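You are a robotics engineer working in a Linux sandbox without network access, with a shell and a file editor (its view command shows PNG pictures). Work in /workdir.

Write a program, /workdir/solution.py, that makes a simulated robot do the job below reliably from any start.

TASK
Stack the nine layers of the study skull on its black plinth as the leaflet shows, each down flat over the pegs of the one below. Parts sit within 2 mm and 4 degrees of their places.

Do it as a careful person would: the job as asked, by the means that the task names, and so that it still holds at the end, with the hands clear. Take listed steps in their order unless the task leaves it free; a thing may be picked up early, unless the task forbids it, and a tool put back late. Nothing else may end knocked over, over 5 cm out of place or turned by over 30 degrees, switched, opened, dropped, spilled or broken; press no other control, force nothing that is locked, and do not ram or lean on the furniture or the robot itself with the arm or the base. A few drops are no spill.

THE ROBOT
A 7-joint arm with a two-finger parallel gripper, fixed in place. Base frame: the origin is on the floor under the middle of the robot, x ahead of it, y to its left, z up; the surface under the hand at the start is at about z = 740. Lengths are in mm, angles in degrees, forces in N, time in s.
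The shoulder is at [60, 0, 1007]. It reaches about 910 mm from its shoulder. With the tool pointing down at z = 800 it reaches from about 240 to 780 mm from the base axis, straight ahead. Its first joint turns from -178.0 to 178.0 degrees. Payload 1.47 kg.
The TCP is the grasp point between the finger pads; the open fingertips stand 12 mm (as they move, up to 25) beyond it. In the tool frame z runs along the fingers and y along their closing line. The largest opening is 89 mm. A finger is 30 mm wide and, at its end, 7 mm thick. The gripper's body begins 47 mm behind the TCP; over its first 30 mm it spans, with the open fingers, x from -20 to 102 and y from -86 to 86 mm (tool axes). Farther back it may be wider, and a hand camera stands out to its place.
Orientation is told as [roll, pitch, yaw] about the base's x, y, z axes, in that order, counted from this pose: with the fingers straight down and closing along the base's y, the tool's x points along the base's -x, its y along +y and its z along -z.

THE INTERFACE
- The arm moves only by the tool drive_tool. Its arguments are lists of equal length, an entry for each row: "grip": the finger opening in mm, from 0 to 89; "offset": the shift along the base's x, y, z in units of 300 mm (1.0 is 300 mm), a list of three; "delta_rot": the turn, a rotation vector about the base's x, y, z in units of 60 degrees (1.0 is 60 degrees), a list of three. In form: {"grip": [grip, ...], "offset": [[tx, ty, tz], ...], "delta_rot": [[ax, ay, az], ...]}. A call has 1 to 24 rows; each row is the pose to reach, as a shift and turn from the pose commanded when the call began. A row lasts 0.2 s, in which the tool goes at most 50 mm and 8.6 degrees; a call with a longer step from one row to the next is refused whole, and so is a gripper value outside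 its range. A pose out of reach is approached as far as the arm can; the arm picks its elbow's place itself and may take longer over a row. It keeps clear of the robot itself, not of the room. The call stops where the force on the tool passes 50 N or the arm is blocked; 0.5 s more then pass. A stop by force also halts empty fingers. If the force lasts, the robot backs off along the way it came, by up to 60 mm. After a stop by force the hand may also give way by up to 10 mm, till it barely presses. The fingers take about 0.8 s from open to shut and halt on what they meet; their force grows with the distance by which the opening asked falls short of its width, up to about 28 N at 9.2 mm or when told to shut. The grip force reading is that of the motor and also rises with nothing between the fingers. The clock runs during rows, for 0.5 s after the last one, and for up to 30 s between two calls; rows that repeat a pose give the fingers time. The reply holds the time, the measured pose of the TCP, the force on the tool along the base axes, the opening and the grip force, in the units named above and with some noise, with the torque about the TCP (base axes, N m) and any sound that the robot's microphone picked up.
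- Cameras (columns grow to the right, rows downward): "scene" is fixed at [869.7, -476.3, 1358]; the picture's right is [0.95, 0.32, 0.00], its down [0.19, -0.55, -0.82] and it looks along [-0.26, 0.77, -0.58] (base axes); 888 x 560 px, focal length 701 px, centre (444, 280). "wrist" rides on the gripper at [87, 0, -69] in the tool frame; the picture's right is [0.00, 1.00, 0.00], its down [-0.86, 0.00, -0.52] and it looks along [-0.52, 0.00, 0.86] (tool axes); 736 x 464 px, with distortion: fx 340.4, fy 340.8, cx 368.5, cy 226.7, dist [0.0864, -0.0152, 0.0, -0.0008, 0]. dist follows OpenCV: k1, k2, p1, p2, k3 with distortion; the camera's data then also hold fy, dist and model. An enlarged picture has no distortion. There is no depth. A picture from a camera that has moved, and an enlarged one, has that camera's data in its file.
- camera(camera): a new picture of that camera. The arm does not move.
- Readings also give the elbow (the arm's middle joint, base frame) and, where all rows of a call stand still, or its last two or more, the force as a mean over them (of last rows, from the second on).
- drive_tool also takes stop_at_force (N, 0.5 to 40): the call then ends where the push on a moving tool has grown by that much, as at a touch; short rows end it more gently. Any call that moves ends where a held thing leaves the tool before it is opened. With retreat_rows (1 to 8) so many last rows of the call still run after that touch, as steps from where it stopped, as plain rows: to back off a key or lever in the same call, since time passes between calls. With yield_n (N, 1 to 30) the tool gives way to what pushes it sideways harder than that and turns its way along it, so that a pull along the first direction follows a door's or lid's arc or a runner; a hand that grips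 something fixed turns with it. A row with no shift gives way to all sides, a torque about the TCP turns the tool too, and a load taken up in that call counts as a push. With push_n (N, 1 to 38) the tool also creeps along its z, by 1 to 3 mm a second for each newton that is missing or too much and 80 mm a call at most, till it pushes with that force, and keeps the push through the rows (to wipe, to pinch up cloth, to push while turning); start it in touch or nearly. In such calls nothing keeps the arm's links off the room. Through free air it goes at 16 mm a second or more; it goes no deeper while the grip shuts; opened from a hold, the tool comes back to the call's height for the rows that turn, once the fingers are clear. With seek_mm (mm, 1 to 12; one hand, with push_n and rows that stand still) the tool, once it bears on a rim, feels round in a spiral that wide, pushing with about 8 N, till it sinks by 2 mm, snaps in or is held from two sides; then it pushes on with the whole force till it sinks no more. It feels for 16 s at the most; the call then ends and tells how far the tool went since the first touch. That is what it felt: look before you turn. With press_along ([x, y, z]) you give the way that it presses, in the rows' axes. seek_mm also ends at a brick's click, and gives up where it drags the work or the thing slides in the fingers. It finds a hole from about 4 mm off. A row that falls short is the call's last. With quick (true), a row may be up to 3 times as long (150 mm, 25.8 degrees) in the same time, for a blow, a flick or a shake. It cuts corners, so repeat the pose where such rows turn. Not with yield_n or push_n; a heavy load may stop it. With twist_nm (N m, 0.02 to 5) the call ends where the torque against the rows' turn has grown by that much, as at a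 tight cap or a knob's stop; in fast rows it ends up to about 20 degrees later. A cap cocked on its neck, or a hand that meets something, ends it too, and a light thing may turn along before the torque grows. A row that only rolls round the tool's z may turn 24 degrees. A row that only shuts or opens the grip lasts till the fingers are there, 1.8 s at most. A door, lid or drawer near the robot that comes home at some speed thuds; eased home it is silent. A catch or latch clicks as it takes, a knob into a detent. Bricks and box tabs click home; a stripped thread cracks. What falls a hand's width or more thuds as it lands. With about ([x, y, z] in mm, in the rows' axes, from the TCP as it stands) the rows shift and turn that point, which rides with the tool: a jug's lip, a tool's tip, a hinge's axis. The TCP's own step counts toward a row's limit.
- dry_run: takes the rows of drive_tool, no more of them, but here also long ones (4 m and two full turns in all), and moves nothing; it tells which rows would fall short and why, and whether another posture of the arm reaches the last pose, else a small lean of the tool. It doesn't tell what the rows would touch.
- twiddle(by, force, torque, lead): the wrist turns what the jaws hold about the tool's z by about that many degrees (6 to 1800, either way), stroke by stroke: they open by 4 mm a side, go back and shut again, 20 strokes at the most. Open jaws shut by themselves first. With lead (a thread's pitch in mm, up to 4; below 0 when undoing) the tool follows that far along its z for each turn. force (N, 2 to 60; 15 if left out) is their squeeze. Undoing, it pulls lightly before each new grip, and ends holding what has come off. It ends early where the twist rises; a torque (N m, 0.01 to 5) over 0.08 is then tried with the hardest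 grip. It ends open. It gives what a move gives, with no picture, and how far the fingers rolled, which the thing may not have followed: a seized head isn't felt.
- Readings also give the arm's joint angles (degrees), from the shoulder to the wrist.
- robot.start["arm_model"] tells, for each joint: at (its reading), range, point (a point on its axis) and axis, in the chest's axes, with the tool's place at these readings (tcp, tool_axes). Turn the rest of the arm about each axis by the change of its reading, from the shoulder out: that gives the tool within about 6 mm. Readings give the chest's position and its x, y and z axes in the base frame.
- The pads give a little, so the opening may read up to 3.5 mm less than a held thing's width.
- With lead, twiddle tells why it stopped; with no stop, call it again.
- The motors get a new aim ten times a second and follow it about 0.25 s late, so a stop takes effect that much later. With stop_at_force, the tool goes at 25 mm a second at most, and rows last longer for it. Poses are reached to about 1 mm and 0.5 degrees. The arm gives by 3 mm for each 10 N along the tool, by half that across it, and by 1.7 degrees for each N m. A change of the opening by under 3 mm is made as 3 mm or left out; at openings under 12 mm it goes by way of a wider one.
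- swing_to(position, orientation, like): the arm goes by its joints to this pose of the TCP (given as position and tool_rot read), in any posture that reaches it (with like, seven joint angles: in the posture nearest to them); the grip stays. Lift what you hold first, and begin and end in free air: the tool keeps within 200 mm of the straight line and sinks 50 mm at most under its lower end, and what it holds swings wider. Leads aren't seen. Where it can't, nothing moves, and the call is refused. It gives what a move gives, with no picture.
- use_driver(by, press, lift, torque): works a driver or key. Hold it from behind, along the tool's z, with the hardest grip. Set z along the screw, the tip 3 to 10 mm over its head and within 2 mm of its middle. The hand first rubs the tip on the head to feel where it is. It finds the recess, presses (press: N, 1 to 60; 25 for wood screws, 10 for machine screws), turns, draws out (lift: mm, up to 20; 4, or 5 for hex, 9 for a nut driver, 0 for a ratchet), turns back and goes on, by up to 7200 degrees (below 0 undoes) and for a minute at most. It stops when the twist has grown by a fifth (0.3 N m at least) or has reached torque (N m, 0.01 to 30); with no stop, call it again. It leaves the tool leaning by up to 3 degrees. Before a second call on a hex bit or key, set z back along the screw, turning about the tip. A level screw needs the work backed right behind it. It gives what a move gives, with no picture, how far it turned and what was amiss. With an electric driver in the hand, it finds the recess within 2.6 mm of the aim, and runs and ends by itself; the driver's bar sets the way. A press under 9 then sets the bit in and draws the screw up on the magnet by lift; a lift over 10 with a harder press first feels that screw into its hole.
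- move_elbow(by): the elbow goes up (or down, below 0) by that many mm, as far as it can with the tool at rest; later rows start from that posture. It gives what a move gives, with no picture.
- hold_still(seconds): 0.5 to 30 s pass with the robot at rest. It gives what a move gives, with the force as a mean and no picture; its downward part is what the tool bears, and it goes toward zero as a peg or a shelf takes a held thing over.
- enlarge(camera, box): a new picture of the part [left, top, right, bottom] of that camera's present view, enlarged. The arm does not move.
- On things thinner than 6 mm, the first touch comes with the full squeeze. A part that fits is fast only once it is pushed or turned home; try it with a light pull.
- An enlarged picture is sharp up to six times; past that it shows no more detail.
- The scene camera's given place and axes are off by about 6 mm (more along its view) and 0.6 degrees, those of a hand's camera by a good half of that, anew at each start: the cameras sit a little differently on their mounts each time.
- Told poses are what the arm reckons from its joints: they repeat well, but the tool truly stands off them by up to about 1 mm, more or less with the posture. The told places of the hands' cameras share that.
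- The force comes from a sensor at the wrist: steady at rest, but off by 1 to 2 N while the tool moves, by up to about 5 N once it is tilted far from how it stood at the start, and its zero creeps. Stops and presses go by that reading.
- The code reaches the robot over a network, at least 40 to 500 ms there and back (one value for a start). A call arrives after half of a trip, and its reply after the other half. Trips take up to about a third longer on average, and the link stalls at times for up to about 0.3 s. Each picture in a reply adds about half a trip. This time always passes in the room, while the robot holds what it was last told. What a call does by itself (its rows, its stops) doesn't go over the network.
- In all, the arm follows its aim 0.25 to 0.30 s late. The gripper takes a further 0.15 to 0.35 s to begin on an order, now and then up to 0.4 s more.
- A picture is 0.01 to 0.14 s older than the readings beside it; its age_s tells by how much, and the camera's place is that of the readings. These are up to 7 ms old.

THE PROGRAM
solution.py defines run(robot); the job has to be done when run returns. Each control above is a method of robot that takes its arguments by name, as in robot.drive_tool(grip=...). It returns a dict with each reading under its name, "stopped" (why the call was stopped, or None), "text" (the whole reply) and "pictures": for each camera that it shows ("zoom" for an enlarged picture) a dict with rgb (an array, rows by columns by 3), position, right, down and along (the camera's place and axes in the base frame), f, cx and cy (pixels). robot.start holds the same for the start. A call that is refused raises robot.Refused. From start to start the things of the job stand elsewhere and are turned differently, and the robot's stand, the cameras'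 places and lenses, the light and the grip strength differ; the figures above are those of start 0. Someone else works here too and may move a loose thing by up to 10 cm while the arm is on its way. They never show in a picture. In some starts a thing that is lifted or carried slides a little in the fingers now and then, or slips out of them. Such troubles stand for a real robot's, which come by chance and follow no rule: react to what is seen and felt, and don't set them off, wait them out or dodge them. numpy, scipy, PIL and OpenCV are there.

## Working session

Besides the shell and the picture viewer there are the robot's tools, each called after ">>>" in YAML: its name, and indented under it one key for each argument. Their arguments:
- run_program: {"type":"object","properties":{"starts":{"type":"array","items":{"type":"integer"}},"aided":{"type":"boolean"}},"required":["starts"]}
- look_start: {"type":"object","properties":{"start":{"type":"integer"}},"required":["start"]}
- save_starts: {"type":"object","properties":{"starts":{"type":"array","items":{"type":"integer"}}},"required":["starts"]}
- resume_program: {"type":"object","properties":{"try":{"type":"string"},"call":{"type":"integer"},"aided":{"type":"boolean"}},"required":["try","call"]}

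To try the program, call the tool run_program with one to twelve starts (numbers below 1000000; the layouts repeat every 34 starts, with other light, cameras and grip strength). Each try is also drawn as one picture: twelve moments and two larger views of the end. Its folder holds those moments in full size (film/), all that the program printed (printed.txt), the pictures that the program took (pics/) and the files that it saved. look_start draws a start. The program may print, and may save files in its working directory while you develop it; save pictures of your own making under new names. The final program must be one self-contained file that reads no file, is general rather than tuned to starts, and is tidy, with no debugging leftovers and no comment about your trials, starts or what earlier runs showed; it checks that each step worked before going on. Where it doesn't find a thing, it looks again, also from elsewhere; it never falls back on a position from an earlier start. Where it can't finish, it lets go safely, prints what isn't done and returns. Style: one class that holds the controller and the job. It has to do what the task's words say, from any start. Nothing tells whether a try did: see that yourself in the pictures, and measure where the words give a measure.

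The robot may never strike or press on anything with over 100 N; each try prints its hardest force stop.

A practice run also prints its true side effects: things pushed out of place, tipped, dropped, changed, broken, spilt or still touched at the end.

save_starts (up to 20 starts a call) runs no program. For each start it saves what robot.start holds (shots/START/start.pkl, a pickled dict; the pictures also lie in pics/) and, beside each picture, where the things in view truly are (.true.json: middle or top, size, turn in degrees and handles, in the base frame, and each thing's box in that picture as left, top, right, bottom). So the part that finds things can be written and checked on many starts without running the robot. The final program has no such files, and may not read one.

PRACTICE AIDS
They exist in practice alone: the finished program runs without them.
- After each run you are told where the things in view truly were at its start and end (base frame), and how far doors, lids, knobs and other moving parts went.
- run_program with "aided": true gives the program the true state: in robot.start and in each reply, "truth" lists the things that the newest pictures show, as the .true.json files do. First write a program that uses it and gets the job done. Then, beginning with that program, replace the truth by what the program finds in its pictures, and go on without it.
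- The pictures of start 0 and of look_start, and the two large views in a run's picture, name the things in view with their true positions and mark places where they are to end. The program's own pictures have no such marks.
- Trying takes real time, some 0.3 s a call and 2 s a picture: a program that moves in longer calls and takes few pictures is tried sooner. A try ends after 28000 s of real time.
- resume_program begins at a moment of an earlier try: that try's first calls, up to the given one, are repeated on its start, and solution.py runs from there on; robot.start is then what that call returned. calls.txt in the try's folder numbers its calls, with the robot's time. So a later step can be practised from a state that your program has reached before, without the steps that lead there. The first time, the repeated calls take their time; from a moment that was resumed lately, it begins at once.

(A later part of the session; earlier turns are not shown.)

```bash
cd /workdir && cat src/e_job.py
```

```text
class SkullStacker:
    """The controller and the job. A step that fails raises RuntimeError; work then goes on from what is seen."""

    def __init__(self, robot):
        self.robot = robot
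        self.models = {name: layer_model(name) for name in LAYERS}
        self.models.update(plinth=plinth_model(), pegs=pegs_model(), leaflet=leaflet_model())
        self.holds = {}
        self.shoulder = np.add(robot.start['chest position'], robot.start['arm_model']['point'][1])
        self.read(robot.start)
        self.opening = self.width
        self.camera = inverse(self.tool) @ camera_of(robot.start['pictures']['wrist'])
        self.mount_error = np.eye(4)
        self.places = {}
        self.spots = []
        self.lost = set()
        self.pegs = None
        self.offset = np.eye(4)
        self.held = None
        self.stacked = 0

    # ---- Moving

    def read(self, reply):
        self.reply = reply
        self.width = reply['gripper_width']
        self.tool = frame(Rotation.from_euler('xyz', reply['tool_rot'], degrees=True).as_matrix(),
                          reply['position']) @ DOWN

    def drive(self, rows, origin, **options):
        self.read(self.robot.drive_tool(
            grip=[float(self.opening)] * len(rows),
            offset=[((row[:3, 3] - origin[:3, 3]) / 300).tolist() for row in rows],
            delta_rot=[(turn_of(row[:3, :3] @ origin[:3, :3].T) / 60).tolist() for row in rows], **options))
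        if self.held and self.width < self.held.width / 2:
            held, self.held = self.held, None
            self.places[held.name] = self.tool @ held.pose
            self.lost.add(held.name)
            raise RuntimeError(f'the {held.name} layer has slipped out of the fingers')

    def follow(self, waypoints, step=40.0, **options):
        """Drives through the waypoints, and tells whether the tool got to the last."""
        rows = [self.tool]
        for goal in waypoints:
            start = rows[-1]
            distance, angle = difference(start, goal)
            count = int(max(distance / step, angle / 7.5)) + 1
            rows += [blend(start, goal, (i + 1) / count) for i in range(count)]
        rows += [rows[-1]] * 2
        for first in range(0, len(rows) - 1, 22):
            part = rows[first + 1:first + 23]
            self.drive(part, rows[first], **options)
            distance, angle = difference(self.tool, part[-1])
            if self.reply['stopped'] or distance > 8 or angle > 4:
                return False
        return True

    def move(self, *waypoints, step=40.0):
        if not self.follow(waypoints, step):
            raise RuntimeError(f"the arm did not get to its goal ({self.reply['stopped'] or 'it fell short'})")

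    def land(self, *waypoints):
        """Moves, ending with a distinct shift and turn, as the arm leaves out very small steps."""
        goal = waypoints[-1]
        self.move(*waypoints[:-1], shift(z=3) @ goal @ spin(z=1.4), goal)

    def feel_down(self, goal, force):
        """Goes slowly to a pose, stopping at a touch. Returns how far above it the tool ended."""
        self.follow([goal], step=1.2, stop_at_force=force)
        return self.tool[2, 3] - goal[2, 3]

    def seek_holes(self):
        """Feels round with a light push, till the held layer sinks over the pegs that it rests on."""
        self.drive([self.tool] * 2, self.tool, push_n=6, seek_mm=4, press_along=[0, 0, -1])

    def grip(self, opening):
        self.opening = opening
        self.drive([self.tool], self.tool)

    def rise(self, height, step=20.0):
        self.move(self.pulled_in(shift(z=height) @ self.tool), step=step)

    def polar(self, tool):
        """A pose as azimuth, radius, height, tilt (two components) and roll from 'camera outward'."""
        away = tool[:3, 3] - self.shoulder
        local = (spin(z=-heading(away)) @ tool @ OUTWARD)[:3, :3]
        axis = np.cross((0, 0, 1), local[:, 2])
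        tilt = axis * tilt_of(local) / max(np.linalg.norm(axis), 1e-9)
        roll = heading((turn(-tilt) @ local)[:, 0])
        return np.array([heading(away), np.hypot(*away[:2]), tool[2, 3], tilt[0], tilt[1], roll])

    def from_polar(self, azimuth, radius, z, tilt_x=0.0, tilt_y=0.0, roll=0.0):
        return (shift(*self.shoulder[:2], z) @ spin(z=azimuth) @ shift(radius) @ spin(tilt_x, tilt_y)
                @ spin(z=roll) @ OUTWARD)

    def spare_reach(self, tool):
        """How much farther the stretched arm would reach; the last two links are 247 and 76 long."""
        away = tool[:3, 3] - self.shoulder
        along = away @ tool[:3, 2]
        return 641 - np.hypot(np.sqrt(away @ away - along ** 2) - 76, along - 247)

    def bulk(self):
        """The corners of the hand and its load, in the tool's frame."""
        if not self.held:
            return HAND
        return np.vstack([HAND, self.outline(self.held.name, self.held.pose)])

    def leaflet_room(self, tool):
        if 'leaflet' not in self.places:
            return np.inf
        points = apply(inverse(self.places['leaflet']) @ tool, self.bulk())
        return box_distance(points, (0, -210, -150), (310, 210, 0)) - 15

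    def stack_room(self, tool):
        """The gap between the stack and the fingertips, or the hand above them."""
        local = inverse(self.places['plinth']) @ tool
        low, high = (-80, -50, -20), (75, 50, self.stacked * THICKNESS)
        return min(box_distance(apply(local, HAND[HAND[:, 2] < 0]), low, high) - PEG_HEIGHT - 15,
                   box_distance(apply(local, [(0, 0, 10)]), low, high))

    def allows(self, tool):
        _, radius, *_, roll = self.polar(tool)
        return (self.spare_reach(tool) > 0 and radius > 200 and abs(roll) + tilt_of(tool) < 168
                and self.leaflet_room(tool) > 0 and self.stack_room(tool) > 0)

    def pulled_in(self, tool):
        """The pose, drawn toward the robot as far as the reach and the leaflet ask."""
        inward = spin(z=self.polar(tool)[0])[:3, 0] * -4
        while min(self.spare_reach(tool) + 3, self.leaflet_room(tool)) < 0 and self.polar(tool)[1] > 250:
            tool = shift(*inward) @ tool
        return tool

    def lifted(self, tool):
        """The pose, raised till the fingers and their load pass over the loose layers and the stack."""
        lowest = apply(tool, self.bulk())[:, 2].min()
        floor = TABLE + BOARD_HEIGHT + 42
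        if 'plinth' in self.places:
            top = TABLE + PLINTH_HEIGHT + self.stacked * THICKNESS + (25 if self.held else 45)
            apart = np.linalg.norm((tool - self.places['plinth'])[:2, 3])
            floor = max(floor, top - max(apart - 180, 0))
        return self.pulled_in(shift(z=max(floor - lowest, 0)) @ tool)

    def travel(self, goal):
        """Goes round the robot to a pose, over all things, and rolling the way that the wrist allows."""
        start, end = self.polar(self.tool), self.polar(goal)
        start[5] += 360 * round((-self.reply['joint angles'][6] - start[5]) / 360)
        span = np.abs(end - start)
        count = int(max(np.linalg.norm((goal - self.tool)[:3, 3]) / 32, (span[0] + span[3:].sum()) / 7)) + 1
        path = [self.lifted(self.from_polar(*(start + (end - start) * i / count))) for i in range(count + 1)]
        self.land(*path, goal)

    def straighten_arm(self):
        """Brings the elbow back on top, high over the table, where it has swung to the side."""
        if abs(self.reply['joint angles'][2]) < 25:
            return
        azimuth, *_, roll = self.polar(self.tool)
        roll = np.clip(roll, -140, 140)
        self.travel(self.from_polar(azimuth, 430, TABLE + 340, roll=roll))
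        try:
            self.read(self.robot.swing_to(position=self.reply['position'], orientation=self.reply['tool_rot'],
                                          like=[float(azimuth), -10, 0, 105, 0, 65, float(-roll)]))
        except self.robot.Refused:
            self.read(self.robot.move_elbow(by=300))

    # ---- Seeing

    def look(self, around=None):
        """A view of the hand camera, enlarged to the given points, without the fingers."""
        wrist = self.robot.start['pictures']['wrist']
        whole = np.array(wrist['rgb'].shape[1::-1])
        low, high = np.zeros(2), whole
        if around is not None:
            camera = self.tool @ self.mount_error @ self.camera
            lens = SimpleNamespace(camera=camera, f=wrist['f'], centre=np.array([wrist['cx'], wrist['cy']]))
            pixels = project(lens, around)[0]
            low, high = np.clip(pixels.min(0) - 12, 0, whole - 100), np.clip(pixels.max(0) + 12, 100, whole)
        picture = self.robot.enlarge(camera='wrist', box=[int(v) for v in (*low, *high)])['pictures']['zoom']
        view = make_view(picture, self.tool @ self.mount_error @ inverse(self.tool) @ camera_of(picture))
        tip = tip_length(self.width)
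        for side in (-1, 1):
            pad = side * self.width / 2
            for spans in (((-17, 17), (pad - side, pad + 8 * side), (tip + 2, tip - 41)),
                          ((-10, 10), (pad, pad + 15 * side), (tip - 7, tip - 41)),
                          ((-17, 17), (pad + 3 * side, pad + 32 * side), (tip - 37, -60))):
                blank_out(view, apply(self.tool, corners(*spans)))
        return view

    def scene_view(self):
        picture = self.robot.camera(camera='scene')['pictures']['scene']
        return make_view(picture, camera_of(picture))

    def stand_over(self, pose, z, roll=0.0):
        """Brings the open hand over a place, to look at it."""
        self.opening = WIDE
        self.travel(self.pulled_in(self.from_polar(*self.polar(pose)[:2], z, roll=roll)))

    def outline(self, name, pose, margin=0.0):
        points = self.models[name][:, :3]
        return apply(pose, corners(*zip(points.min(0) - [margin, margin, 0], points.max(0) + [margin, margin, 0])))

    def hide(self, view, name, pose):
        """Leaves out of the view what a layer covers."""
        body = self.models[name][::5, :3]
        blank_out(view, apply(pose, np.vstack([body * [1.05, 1.05, z] for z in (0, 1)])))

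    def match(self, view, name, guess, radius, angles, spread=(10, 10, 8, 15), footless=False):
        """The best fit of a thing near a guess, or None. The foot is left out where it shows no clear edge."""
        model = self.models[name]
        if footless:
            model = model[model[:, 2] > 1]
        guesses = [guess] + search(view, marks_of(name, model), guess, radius, angles, 1.5, 2)
        if name == 'crown' and len(angles) > 50:
            guesses += [pose @ shift(-7) @ spin(z=180) for pose in guesses]
        best = max((fit(view, model, pose, spread) for pose in guesses), key=lambda f: f.support * f.score)
        return best if best.support > (0.5 if self.held else 0.6) and best.score > 0.15 else None

    def sight(self, name):
        """Looks at a loose thing from where the hand is, and notes its place."""
        view = self.look(self.outline(name, self.places[name], 20))
        found = self.match(view, name, self.places[name], 50, range(0, 360, 5))
        if found:
            self.places[name] = found.pose
        return found

    def locate(self, name):
        """Finds a layer that was moved or has fallen: near its last place, at any height, else anywhere."""
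        self.lost.add(name)
        last = self.places[name]
        top = TABLE + PLINTH_HEIGHT + self.stacked * THICKNESS
        near_stack = np.linalg.norm((last - self.places['plinth'])[:2, 3]) < 150
        heights = np.arange(TABLE + 4, (top if near_stack else TABLE) + 25, 12)
        for roll in (0, 100, -100):
            self.stand_over(last, top + 110, roll)
            view = self.look(shift(*last[:2, 3], TABLE)[:3, 3] + corners((-150, 150), (-150, 150), (10,)))
            fits = [self.match(view, name, shift(*last[:2, 3], z), 130, range(0, 360, 5)) for z in heights]
            best = max(filter(None, fits), key=lambda found: found.score, default=None)
            if best and best.score > 0.6:
                self.places[name] = best.pose
                break
        else:
            self.survey([name], self.polar(self.places['plinth'])[0])
        self.lost.discard(name)

    def survey(self, names, azimuth):
        """Searches the table from above, turning farther and farther from an azimuth."""
        best = dict.fromkeys(names, 0.5)
        self.opening = WIDE
        for swing, tilt in ((0, 40), (-30, 34), (30, 34), (-65, 34), (65, 34), (0, 20)):
            self.travel(self.from_polar(np.clip(azimuth + swing, -110, 110), 450, TABLE + 400, 0, -tilt))
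            self.pick_out(self.look(), best, self.from_polar(azimuth + swing, 520, 0))
            if all(score > (0.55 if name == 'plinth' else 0.8) for name, score in best.items()):
                return
        self.pick_out(self.scene_view(), best, self.from_polar(azimuth, 520, 0))
        missing = [name for name, score in best.items() if score <= 0.5]
        if missing:
            raise RuntimeError('not found: ' + ', '.join(missing))

    def pick_out(self, view, best, middle):
        """Notes the places of those things that this view shows better than earlier ones."""
        for name in [name for name, score in best.items() if score < 0.9]:
            plane = shift(*middle[:2, 3], TABLE + (PLINTH_HEIGHT if name == 'plinth' else BOARD_HEIGHT))
            model = self.models[name]
            for guess in search(view, marks_of(name, model), plane, 480, range(0, 360, 5), 2.5, 4):
                found = fit(view, model, guess, (10, 4, 4, 10), (6, 3, 2, 1.5))
                if found.score > best[name]:
                    best[name], self.places[name] = found.score, found.pose

    def find_leaflet(self):
        """Finds the leaflet that stands behind the plinth, to keep the hand off it."""
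        first = self.robot.start['pictures']['scene']
        plane = spin(z=heading(self.places['plinth'][:3, 3])) @ shift(700, 0, TABLE)
        for get_view in (lambda: make_view(first, camera_of(first)), self.scene_view, self.look):
            view = get_view()
            for guess in search(view, marks_of('leaflet', None), plane, 500, range(-80, 81, 2), 10, 8):
                found = fit(view, self.models['leaflet'], guess @ spin(y=LEAFLET_LEAN - 90), (40, 10, 1, 5),
                            (60, 30, 15, 8, 4))
                if found.score > 0.62:
                    self.places['leaflet'] = found.pose
                    return

    def calibrate(self):
        """Finds how the hand camera truly sits, but for its height, by looking at one layer from several sides."""
        def stations(name):
            azimuth = self.polar(self.places[name])[0]
            middle = shift(*self.places[name][:2, 3], TABLE + BOARD_HEIGHT + THICKNESS) @ spin(z=azimuth)
            return [middle @ spin(z=roll) @ shift(x, y, z) @ OUTWARD for roll, x, y, z in (
                (-20, 40, 0, 170), (-50, 0, 50, 95), (-135, 0, 0, 70), (50, 0, -50, 95), (135, 0, 0, 70))]
< truncated lines 291-311 >
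...   if np.std(result.fun) < 0.3:
                    self.mount_error = frame(turn(result.x[3:6]), result.x[:3])
                    return
        raise RuntimeError('the hand camera could not be calibrated')

    def view_plinth(self):
        """A view from over one end of the plinth, where none of its sides shows."""
        plinth = levelled(self.places['plinth'])
        ends = [plinth @ spin(z=yaw) @ shift(5, 0, self.stacked * THICKNESS + 130) @ spin(y=-10) @ OUTWARD
                for yaw in (0, 180)]
        self.opening = WIDE
        self.travel(self.pulled_in(min(ends, key=lambda end: abs(self.polar(end)[5]))))
        return self.look(np.vstack([self.outline('plinth', plinth, 8),
                                    self.outline(LAYERS[self.stacked], plinth @ seat(self.stacked), 8)]))

    def calibrate_height(self):
        """Sets the hand camera's height on the tool by the plinth, whose top is at a known height."""
        found = self.match(self.view_plinth(), 'plinth', levelled(self.places['plinth']), 30, range(-10, 11, 5),
                           (10, 10, 0.3, 15))
        if not found:
            raise RuntimeError('the plinth is not where it was')
        excess = found.pose[2, 3] - TABLE - PLINTH_HEIGHT
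        self.mount_error = shift(z=excess) @ self.mount_error
        self.places['plinth'] = shift(z=-excess) @ levelled(found.pose)

    # ---- Picking

    def can_hold(self, tool):
        return self.allows(tool) and self.allows(shift(z=25) @ tool)

    def plan(self, name, pose, direct_only):
        """The best hold on a layer at a pose. It is direct if the arm can keep it all the way to the stack."""
        if name not in self.holds:
            self.holds[name] = holds_of(name, self.models[name])
        target = self.places['plinth'] @ seat(LAYERS.index(name))
        best, least = None, np.inf
        for hold in sorted(self.holds[name], key=lambda hold: hold.cost):
            if hold.cost < least and (hold.firm or not direct_only) and self.can_hold(pose @ hold.tool):
                upright = tilt_of(hold.tool) < 20
                hold.direct = hold.firm and (upright or direct_only) and self.can_hold(target @ hold.tool)
                rolls = [abs(self.polar(end @ hold.tool)[5]) for end in (pose, target)[:1 + hold.direct]]
                hold.effort = hold.cost + 50 * (not hold.direct) + sum(0.01 * r + 0.5 * max(r - 140, 0) for r in rolls)
                if hold.effort < least and (hold.direct or not direct_only):
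                    best, least = hold, hold.effort
        return best

    def approach(self, name, direct_only):
        """Brings the fingers over a layer, looking at it again till it lies where it was last seen."""
        for _ in range(6):
            before = self.places[name]
            hold = self.plan(name, before, direct_only)
            if not hold:
                self.lost.add(name)
                raise RuntimeError(f'the {name} layer lies where the hand cannot take it')
            self.opening = hold.opening
            self.travel(self.pulled_in(shift(z=42) @ before @ hold.tool))
            if not self.sight(name):
                self.locate(name)
                continue
            distance, angle = difference(before, self.places[name])
            if distance < 15 and angle < 8 and self.spare_reach(self.places[name] @ hold.tool) > -3:
                return hold
        raise RuntimeError(f'the hand could not be brought to the {name} layer')

    def pick(self, name, direct_only=False):
        hold = self.approach(name, direct_only)
        pose = self.places[name]
        self.land(pose @ shift(z=15) @ hold.tool)
        reached = self.feel_down(pose @ hold.tool, 5) < 2.5
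        if reached:
            self.grip(0)
        if not (reached and max(hold.width - 5, 2) < self.width < hold.width + 3):
            self.grip(hold.opening)
            for similar in self.holds[name]:
                similar.cost += 50 * (abs(similar.x - hold.x) < 3 and similar.firm == hold.firm)
            raise RuntimeError(f'the fingers did not get hold of the {name} layer')
        tight = hold.opening <= hold.width + 4
        self.held = SimpleNamespace(name=name, pose=inverse(self.tool) @ pose, width=self.width,
                                    opening=self.width + 1.6 if tight else hold.opening)
        del self.holds[name]
        self.rise(15, step=5)
        return hold

    def measure_held(self):
        """Finds how the layer sits in the fingers, and tells whether it was seen."""
        expected = self.tool @ self.held.pose
        view = self.look(self.outline(self.held.name, expected, 8))
        found = self.match(view, self.held.name, expected, 20, range(-20, 21, 4), (5, 5, 8, 8))
        if found:
            self.held.pose = inverse(self.tool) @ found.pose
        return bool(found)

    def free_place(self):
        """A place where a layer once lay, clear of all things, from which the held one can be taken directly."""
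        name = self.held.name
        others = np.vstack([apply(self.places[other], self.models[other][::4, :3])
                            for other in ('plinth', *LAYERS[self.stacked:]) if other != name])
        box = self.outline(name, np.eye(4))[:, :2]
        options = []
        for (azimuth, radius), inward, yaw in product(self.spots, (0, 50, 100), range(0, 360, 30)):
            pose = self.from_polar(azimuth, radius - inward, TABLE + BOARD_HEIGHT, roll=yaw) @ OUTWARD
            tool = pose @ inverse(self.held.pose)
            room = box_distance(apply(inverse(pose), others)[:, :2], box.min(0), box.max(0))
            if room > 10 and (not inward or radius - inward > 520) and self.can_hold(tool):
                distance, angle = difference(self.tool, tool)
                cost = 2 * inward + max(radius - 640, 0) + 0.1 * distance + 0.3 * angle - 3 * min(room, 30)
                options.append((cost, pose))
        best, least = None, np.inf
        for cost, pose in sorted(options, key=lambda option: option[0])[:40]:
            hold = cost < least and self.plan(name, pose, True)
            if hold and cost + 5 * hold.effort < least:
                best, least = pose, cost + 5 * hold.effort
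        if best is None:
            raise RuntimeError(f'there is no free place for the {name} layer')
        return best

    def set_aside(self):
        self.travel(shift(z=20) @ self.free_place() @ inverse(self.held.pose))
        self.put_down()

    def put_down(self):
        """Lowers the held layer on what is below it, and lets go."""
        height = (self.tool @ self.held.pose)[2, 3] - TABLE
        self.feel_down(shift(z=-height - 4) @ self.tool, 4)
        self.let_go()

    def let_go(self):
        """Opens the fingers a little and draws them out. They then open wide unless the layer hangs on them."""
        held, self.held = self.held, None
        down = self.tool
        self.places[held.name] = down @ held.pose
        for _ in range(3):
            self.grip(held.opening)
            self.rise(17, step=5)
            self.grip(WIDE)
            if self.width > WIDE - 10:
                return
            self.feel_down(down, 4)
        self.grip(held.opening)
        raise RuntimeError(f'the {held.name} layer hangs on the fingers')

    # ---- Stacking

    def measure_stack(self):
        """Looks past the held layer at the top of the stack, and notes where its pegs will put that layer."""
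        name, place = (LAYERS[self.stacked - 1], seat(self.stacked - 1)) if self.stacked else ('pegs', np.eye(4))

        def merit(tool):
            _, radius, *_, roll = self.polar(tool)
            return (min(self.spare_reach(tool), self.leaflet_room(tool), radius - 215, 30)
                    - 5 * max(abs(roll) - 160, 0) - 0.01 * radius)

        for _ in range(3):
            goal = self.places['plinth'] @ seat(self.stacked) @ inverse(self.held.pose)
            aside = max((shift(z=60) @ goal @ shift(0, side * 115) for side in (-1, 1)), key=merit)
            self.travel(self.pulled_in(aside))
            if not self.measure_held():
                raise RuntimeError(f'the {self.held.name} layer is not seen in the fingers')
            expected = levelled(self.places['plinth'] @ place)
            view = self.look(self.outline(name, expected, 10))
            self.hide(view, self.held.name, self.tool @ self.held.pose)
            found = self.match(view, name, expected, 30, range(-20, 21, 4), (10, 3, 0.2, 10), footless=name in LAYERS)
            if not found:
                break
            self.places['plinth'] = levelled(found.pose) @ inverse(place)
            distance, angle = difference(expected, found.pose)
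            if distance < 15 and angle < 8:
                self.pegs = self.places['plinth'] @ seat(self.stacked)
                return
        self.lost.add('plinth')
        raise RuntimeError('the stack is not where it was')

    def aim(self):
        """The place over the pegs that makes up, within their play, for the offset of the layer below."""
        back = -self.offset[:2, 3] * 0.6 / max(np.hypot(*self.offset[:2, 3]), 0.6)
        return self.pegs @ shift(*back) @ spin(z=-np.clip(heading(self.offset[:3, 0]), -0.6, 0.6))

    def put_on(self):
        """Lowers the held layer over the pegs until it lies flat, and lets go."""
        def above(height):
            return shift(z=height) @ self.aim() @ inverse(self.held.pose)

        def gap():
            return (self.tool - above(0))[2, 3]

        for _ in range(3):
            self.measure_stack()
            self.land(above(30), above(PEG_HEIGHT + 4))
            if self.held.name != 'crown' and self.measure_held():
                self.land(above(PEG_HEIGHT + 4))
            self.feel_down(above(-8), 6)
            if 1.5 < gap() < PEG_HEIGHT + 2:
                self.seek_holes()
            if abs(gap()) < 2.5:
                self.pegs[:2, 3] = (self.tool @ self.held.pose)[:2, 3]
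                self.let_go()
                return
            self.rise(20, step=5)
        raise RuntimeError(f'the {self.held.name} layer does not go over the pegs')

    def is_seated(self, name):
        """Looks whether a layer lies flat on its pegs, and notes its offset from its place on the plinth."""
        if name == 'crown':
            return all(self.knob_in_place(roll) for roll in (0, 80))
        view = self.view_plinth()
        found = self.match(view, name, self.pegs, 10, [0], footless=True)
        if not found:
            return False
        off = inverse(self.pegs) @ found.pose
        if np.hypot(*off[:2, 3]) > 3.5 or abs(off[2, 3]) > 2.5 or tilt_of(off) > 1.5:
            return False
        implied = found.pose @ inverse(seat(self.stacked))
        for index in range(self.stacked + 1):
            self.hide(view, LAYERS[index], implied @ seat(index))
        plinth = self.match(view, 'plinth', implied, 5, [0], (3, 0.02, 0.02, 3))
        self.offset = inverse(plinth.pose @ seat(self.stacked)) @ found.pose if plinth else np.eye(4)
        if not self.stacked and (not plinth or np.hypot(*self.offset[:2, 3]) > 3):
            self.lost.add('plinth')
            return False
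        return True

    def knob_in_place(self, roll):
        """Of a seated crown only the knob stands out; seen from two sides, it tells place and height."""
        self.stand_over(self.pegs, self.pegs[2, 3] + 95, roll)
        view = self.look(self.outline('crown', self.pegs, 10))
        found = self.match(view, 'crown', self.pegs, 10, [0], (10, 0.02, 0.02, 0.02), footless=True)
        return bool(found) and difference(self.pegs, found.pose)[0] < 2.8

    def find_stack(self):
        """Finds the plinth anew, and sees whether the uppermost layer still lies on it."""
        self.survey(['plinth'], self.polar(self.places['plinth'])[0])
        self.pegs = None
        if self.stacked:
            name, place = LAYERS[self.stacked - 1], seat(self.stacked - 1)
            self.places[name] = levelled(self.places['plinth']) @ place
            self.locate(name)
            off = inverse(levelled(self.places['plinth']) @ place) @ self.places[name]
            if np.hypot(*off[:2, 3]) > 12 or tilt_of(self.places[name]) > 3:
                self.stacked -= 1
            else:
                self.places['plinth'] = levelled(self.places[name]) @ inverse(place)
        self.lost.discard('plinth')

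    # ---- The job

    def prepare(self):
        """Finds all things, and calibrates the hand camera."""
        azimuth = self.polar(self.places.get('plinth', self.tool))[0]
        self.rise(max(TABLE + 340 - self.tool[2, 3], 0))
        self.straighten_arm()
        self.survey(('plinth', *LAYERS), azimuth)
        self.find_leaflet()
        spots = [self.polar(self.places[name])[:2] for name in LAYERS]
        self.calibrate()
        self.calibrate_height()
        self.spots = spots

    def stack_next(self):
        if 'plinth' in self.lost:
            self.find_stack()
        name = LAYERS[self.stacked]
        let_go_there = self.pegs is not None and difference(self.pegs, self.places[name])[0] < 35
        if not (let_go_there and self.is_seated(name)):
            if name in self.lost:
                self.locate(name)
            self.straighten_arm()
            if not self.pick(name).direct:
                self.set_aside()
                self.pick(name, direct_only=True)
            self.put_on()
            if not self.is_seated(name):
                self.lost.add(name)
                raise RuntimeError(f'the {name} layer does not lie flat in its place')
        self.lost.discard(name)
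        self.pegs = None
        self.stacked += 1

    def clear_hand(self):
        """Draws the hand out of wherever it is, and empties it."""
        self.rise(25, step=8)
        if self.held:
            self.set_aside()

    def withdraw(self):
        """Lets go of what is still held, and lifts the hand clear."""
        for step in (self.set_aside, self.put_down, self.let_go):
            with suppress(RuntimeError, self.robot.Refused):
                if self.held:
                    step()
        with suppress(RuntimeError, self.robot.Refused):
            self.rise(80)

    def work(self):
        troubles, in_trouble = 0, False
        while self.stacked < len(LAYERS) and troubles < TROUBLES:
            try:
                if in_trouble:
                    self.clear_hand()
                if not self.spots:
                    self.prepare()
                self.stack_next()
                in_trouble = False
            except (RuntimeError, self.robot.Refused) as trouble:
                print(f'Trouble: {trouble}.')
                troubles, in_trouble = troubles + 1, True
        self.withdraw()
        if self.stacked < len(LAYERS):
            print('Giving up. Not stacked: ' + ', '.join(LAYERS[self.stacked:]) + '.')
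        else:
            print('All nine layers are stacked.')
```

```bash
cd /workdir && cat src/a_head.py src/d_hand.py src/f_run.py; cat mk.sh; cat dev/x_touch.py
```

```text
"""Stacks the nine layers of the study skull on its plinth.

The hand camera finds each part by its outline. A layer is taken by its middle bar, measured again in the
fingers, lined up with the pegs below and lowered by feel. Lengths are in mm, angles in degrees, poses are
4 x 4 matrices. A layer's frame lies on its underside, midway between its holes, with x toward the face;
the plinth's frame lies on its top, midway between its pegs.
"""
from contextlib import suppress
from itertools import product
from types import SimpleNamespace

import cv2
import numpy as np
from scipy import fft
from scipy.optimize import least_squares
from scipy.spatial.transform import Rotation

LAYERS = ('chin', 'lower teeth', 'upper teeth', 'cheek', 'eye', 'brow', 'forehead', 'dome', 'crown')
THICKNESS = 11.2
PEG_HEIGHT = 7.0
KNOB = -1.8
PLINTH_HEIGHT = 16.0
BOARD_HEIGHT = 8.0
TABLE = 740.0
LEAFLET_LEAN = 30.0
TROUBLES = 8

# Outlines in tenths of a mm, with the material on their left: 'top' on the upper face, 'foot' on the
# underside, 'brim' where the upper face meets a sloping side. All but dome and crown are mirrored in y.


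# ---- The hand

DOWN = np.diag([-1.0, 1, -1, 1])
OUTWARD = np.diag([1.0, -1, -1, 1])
WIDE = 89.0

# Where the fingers may take a layer: its width there, the best x, the ends of the slots beside its bar, and
# how low the tips go.
HOLDS = {
    'chin': (72, 22, (0, 0), 3.5), 'lower teeth': (14, -16.5, (-32, 0), 4.5),
    'upper teeth': (14, -14, (-54, 18), 4.0), 'cheek': (14, -4, (-46, 28), 3.5), 'eye': (14, -12, (-57, 33), 3.5),
    'brow': (14, 0, (-43, 28), 3.5), 'forehead': (14, -14, (-43, 17), 3.5), 'dome': (14, 9.3, (-6, 24), 5.3),
    'crown': (14, KNOB, (0, 0), 17.5)}

# The corners of the finger links, the camera, the gripper's body and the wrist, in the tool's frame.
HAND = np.vstack([corners((-20, 20), (-86, 86), (-47, -90)), corners((75, 115), (-50, 0, 50), (-55, -100)),
                  corners((-70, 45), (-45, 45), (-70, -160)), corners((-60, 60), (-60, 60), (-240, -320)),
                  corners((-16, 16), (-58, 0, 58), (0, 20))])


def tip_length(opening):
    """How far the fingertips stand beyond the TCP."""
    return np.sqrt(55 ** 2 - (opening / 2 - 9) ** 2) - 32.2


def finger_room(points, opening):
    """The gap between the fingers and points in the tool's frame."""
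    points = np.c_[points[:, 0], np.abs(points[:, 1]) - opening / 2, points[:, 2] - tip_length(opening)]
    return min(box_distance(points, (-16, 0, -60), (16, 7, 0)), box_distance(points, (-9, 0, -60), (9, 13, -9.5)))


def fingers_at(floor, pitch, opening):
    """The tool's pose, leaning toward x, with the lowest corner of the fingertips at the height floor."""
    height = floor + 15 * np.sin(np.radians(pitch))
    return shift(z=height) @ spin(y=-pitch) @ OUTWARD @ shift(z=-tip_length(opening))


def holds_of(name, model):
    """The ways to hold a layer, each with the tool's pose in the layer's frame.

    A peg can be pinched from any side, which serves to fetch a layer but is not firm enough to stack it.
    """
    width, best, (first, last), floor = HOLDS[name]
    outline = model[(model[:, 7] == 0) & (np.abs(model[:, 1]) > 5), :2]
    walls = np.vstack([np.c_[outline, np.full(len(outline), z)] for z in (3, 7, THICKNESS)])
    holds = []
    for yaw, pitch in product(range(0, 360, 30 if name == 'crown' else 180), (0, 8, 16, 24, 30, 36)):
        past_lowest_corner = 15 * np.cos(np.radians(pitch)) * np.cos(np.radians(yaw))
        for x in (best, *(np.arange(first, last, 4.0) + past_lowest_corner)):
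            tool = shift(x) @ spin(z=yaw) @ fingers_at(floor, pitch, width)
            if name in ('chin', 'crown'):
                room, opening = 3.0, width + 14
            else:
                room, opening = max((finger_room(apply(inverse(tool), walls), w), w) for w in (17, 18, 20, 22, 24))
            if room > 0.6:
                cost = pitch + 0.3 * abs(x - best) + 4 * max(2.5 - room, 0)
                holds.append(SimpleNamespace(tool=tool, x=x, opening=opening, width=width, firm=True, cost=cost))
    for x, yaw, pitch in product(pegs_of(name), range(0, 360, 20), (0, 24, 30, 36, 42)):
        beyond = 15 * np.cos(np.radians(pitch)) - 2 if pitch else 0
        tool = shift(x) @ spin(z=yaw) @ shift(beyond) @ fingers_at(THICKNESS - 0.3, pitch, 6)
        cost = 40 + pitch + 0.3 * abs(x - best)
        holds.append(SimpleNamespace(tool=tool, x=x, opening=18, width=6, firm=False, cost=cost))
    return holds


def blend(a, b, share):
    rotation = turn(share * turn_of(b[:3, :3] @ a[:3, :3].T)) @ a[:3, :3]
    return frame(rotation, a[:3, 3] + share * (b[:3, 3] - a[:3, 3]))


def run(robot):
    SkullStacker(robot).work()
#!/bin/bash
cd /workdir
cat src/a_head.py dev/outlines.py src/c_vision.py src/d_hand.py src/e_job.py > dev/core.py
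if [ "$1" = final ]; then cat dev/core.py src/f_run.py > solution.py; else cat dev/core.py dev/wrap.py $2 > solution.py; fi
python3 -m py_compile solution.py && wc -l solution.py

_ch=Dev.calibrate_height
def ch(s):
    _ch(s)
    P=s.places['plinth']@shift(-62); P=shift(*P[:3,3])@spin(z=s.polar(P)[0])
    T=P@fingers_at(0,0,18)
    if s.allows(shift(z=30)@T):
        s.opening=18; s.travel(shift(z=20)@T); s.land(shift(z=5)@T); s.feel_down(shift(z=-10)@T,2)
        print('excess',s.mount_error[2,3].round(2),'touch',round(s.tool[2,3]-T[2,3],2),s.reply['force'],'r',round(s.polar(P)[1])); s.rise(25)
Dev.calibrate_height=ch
```

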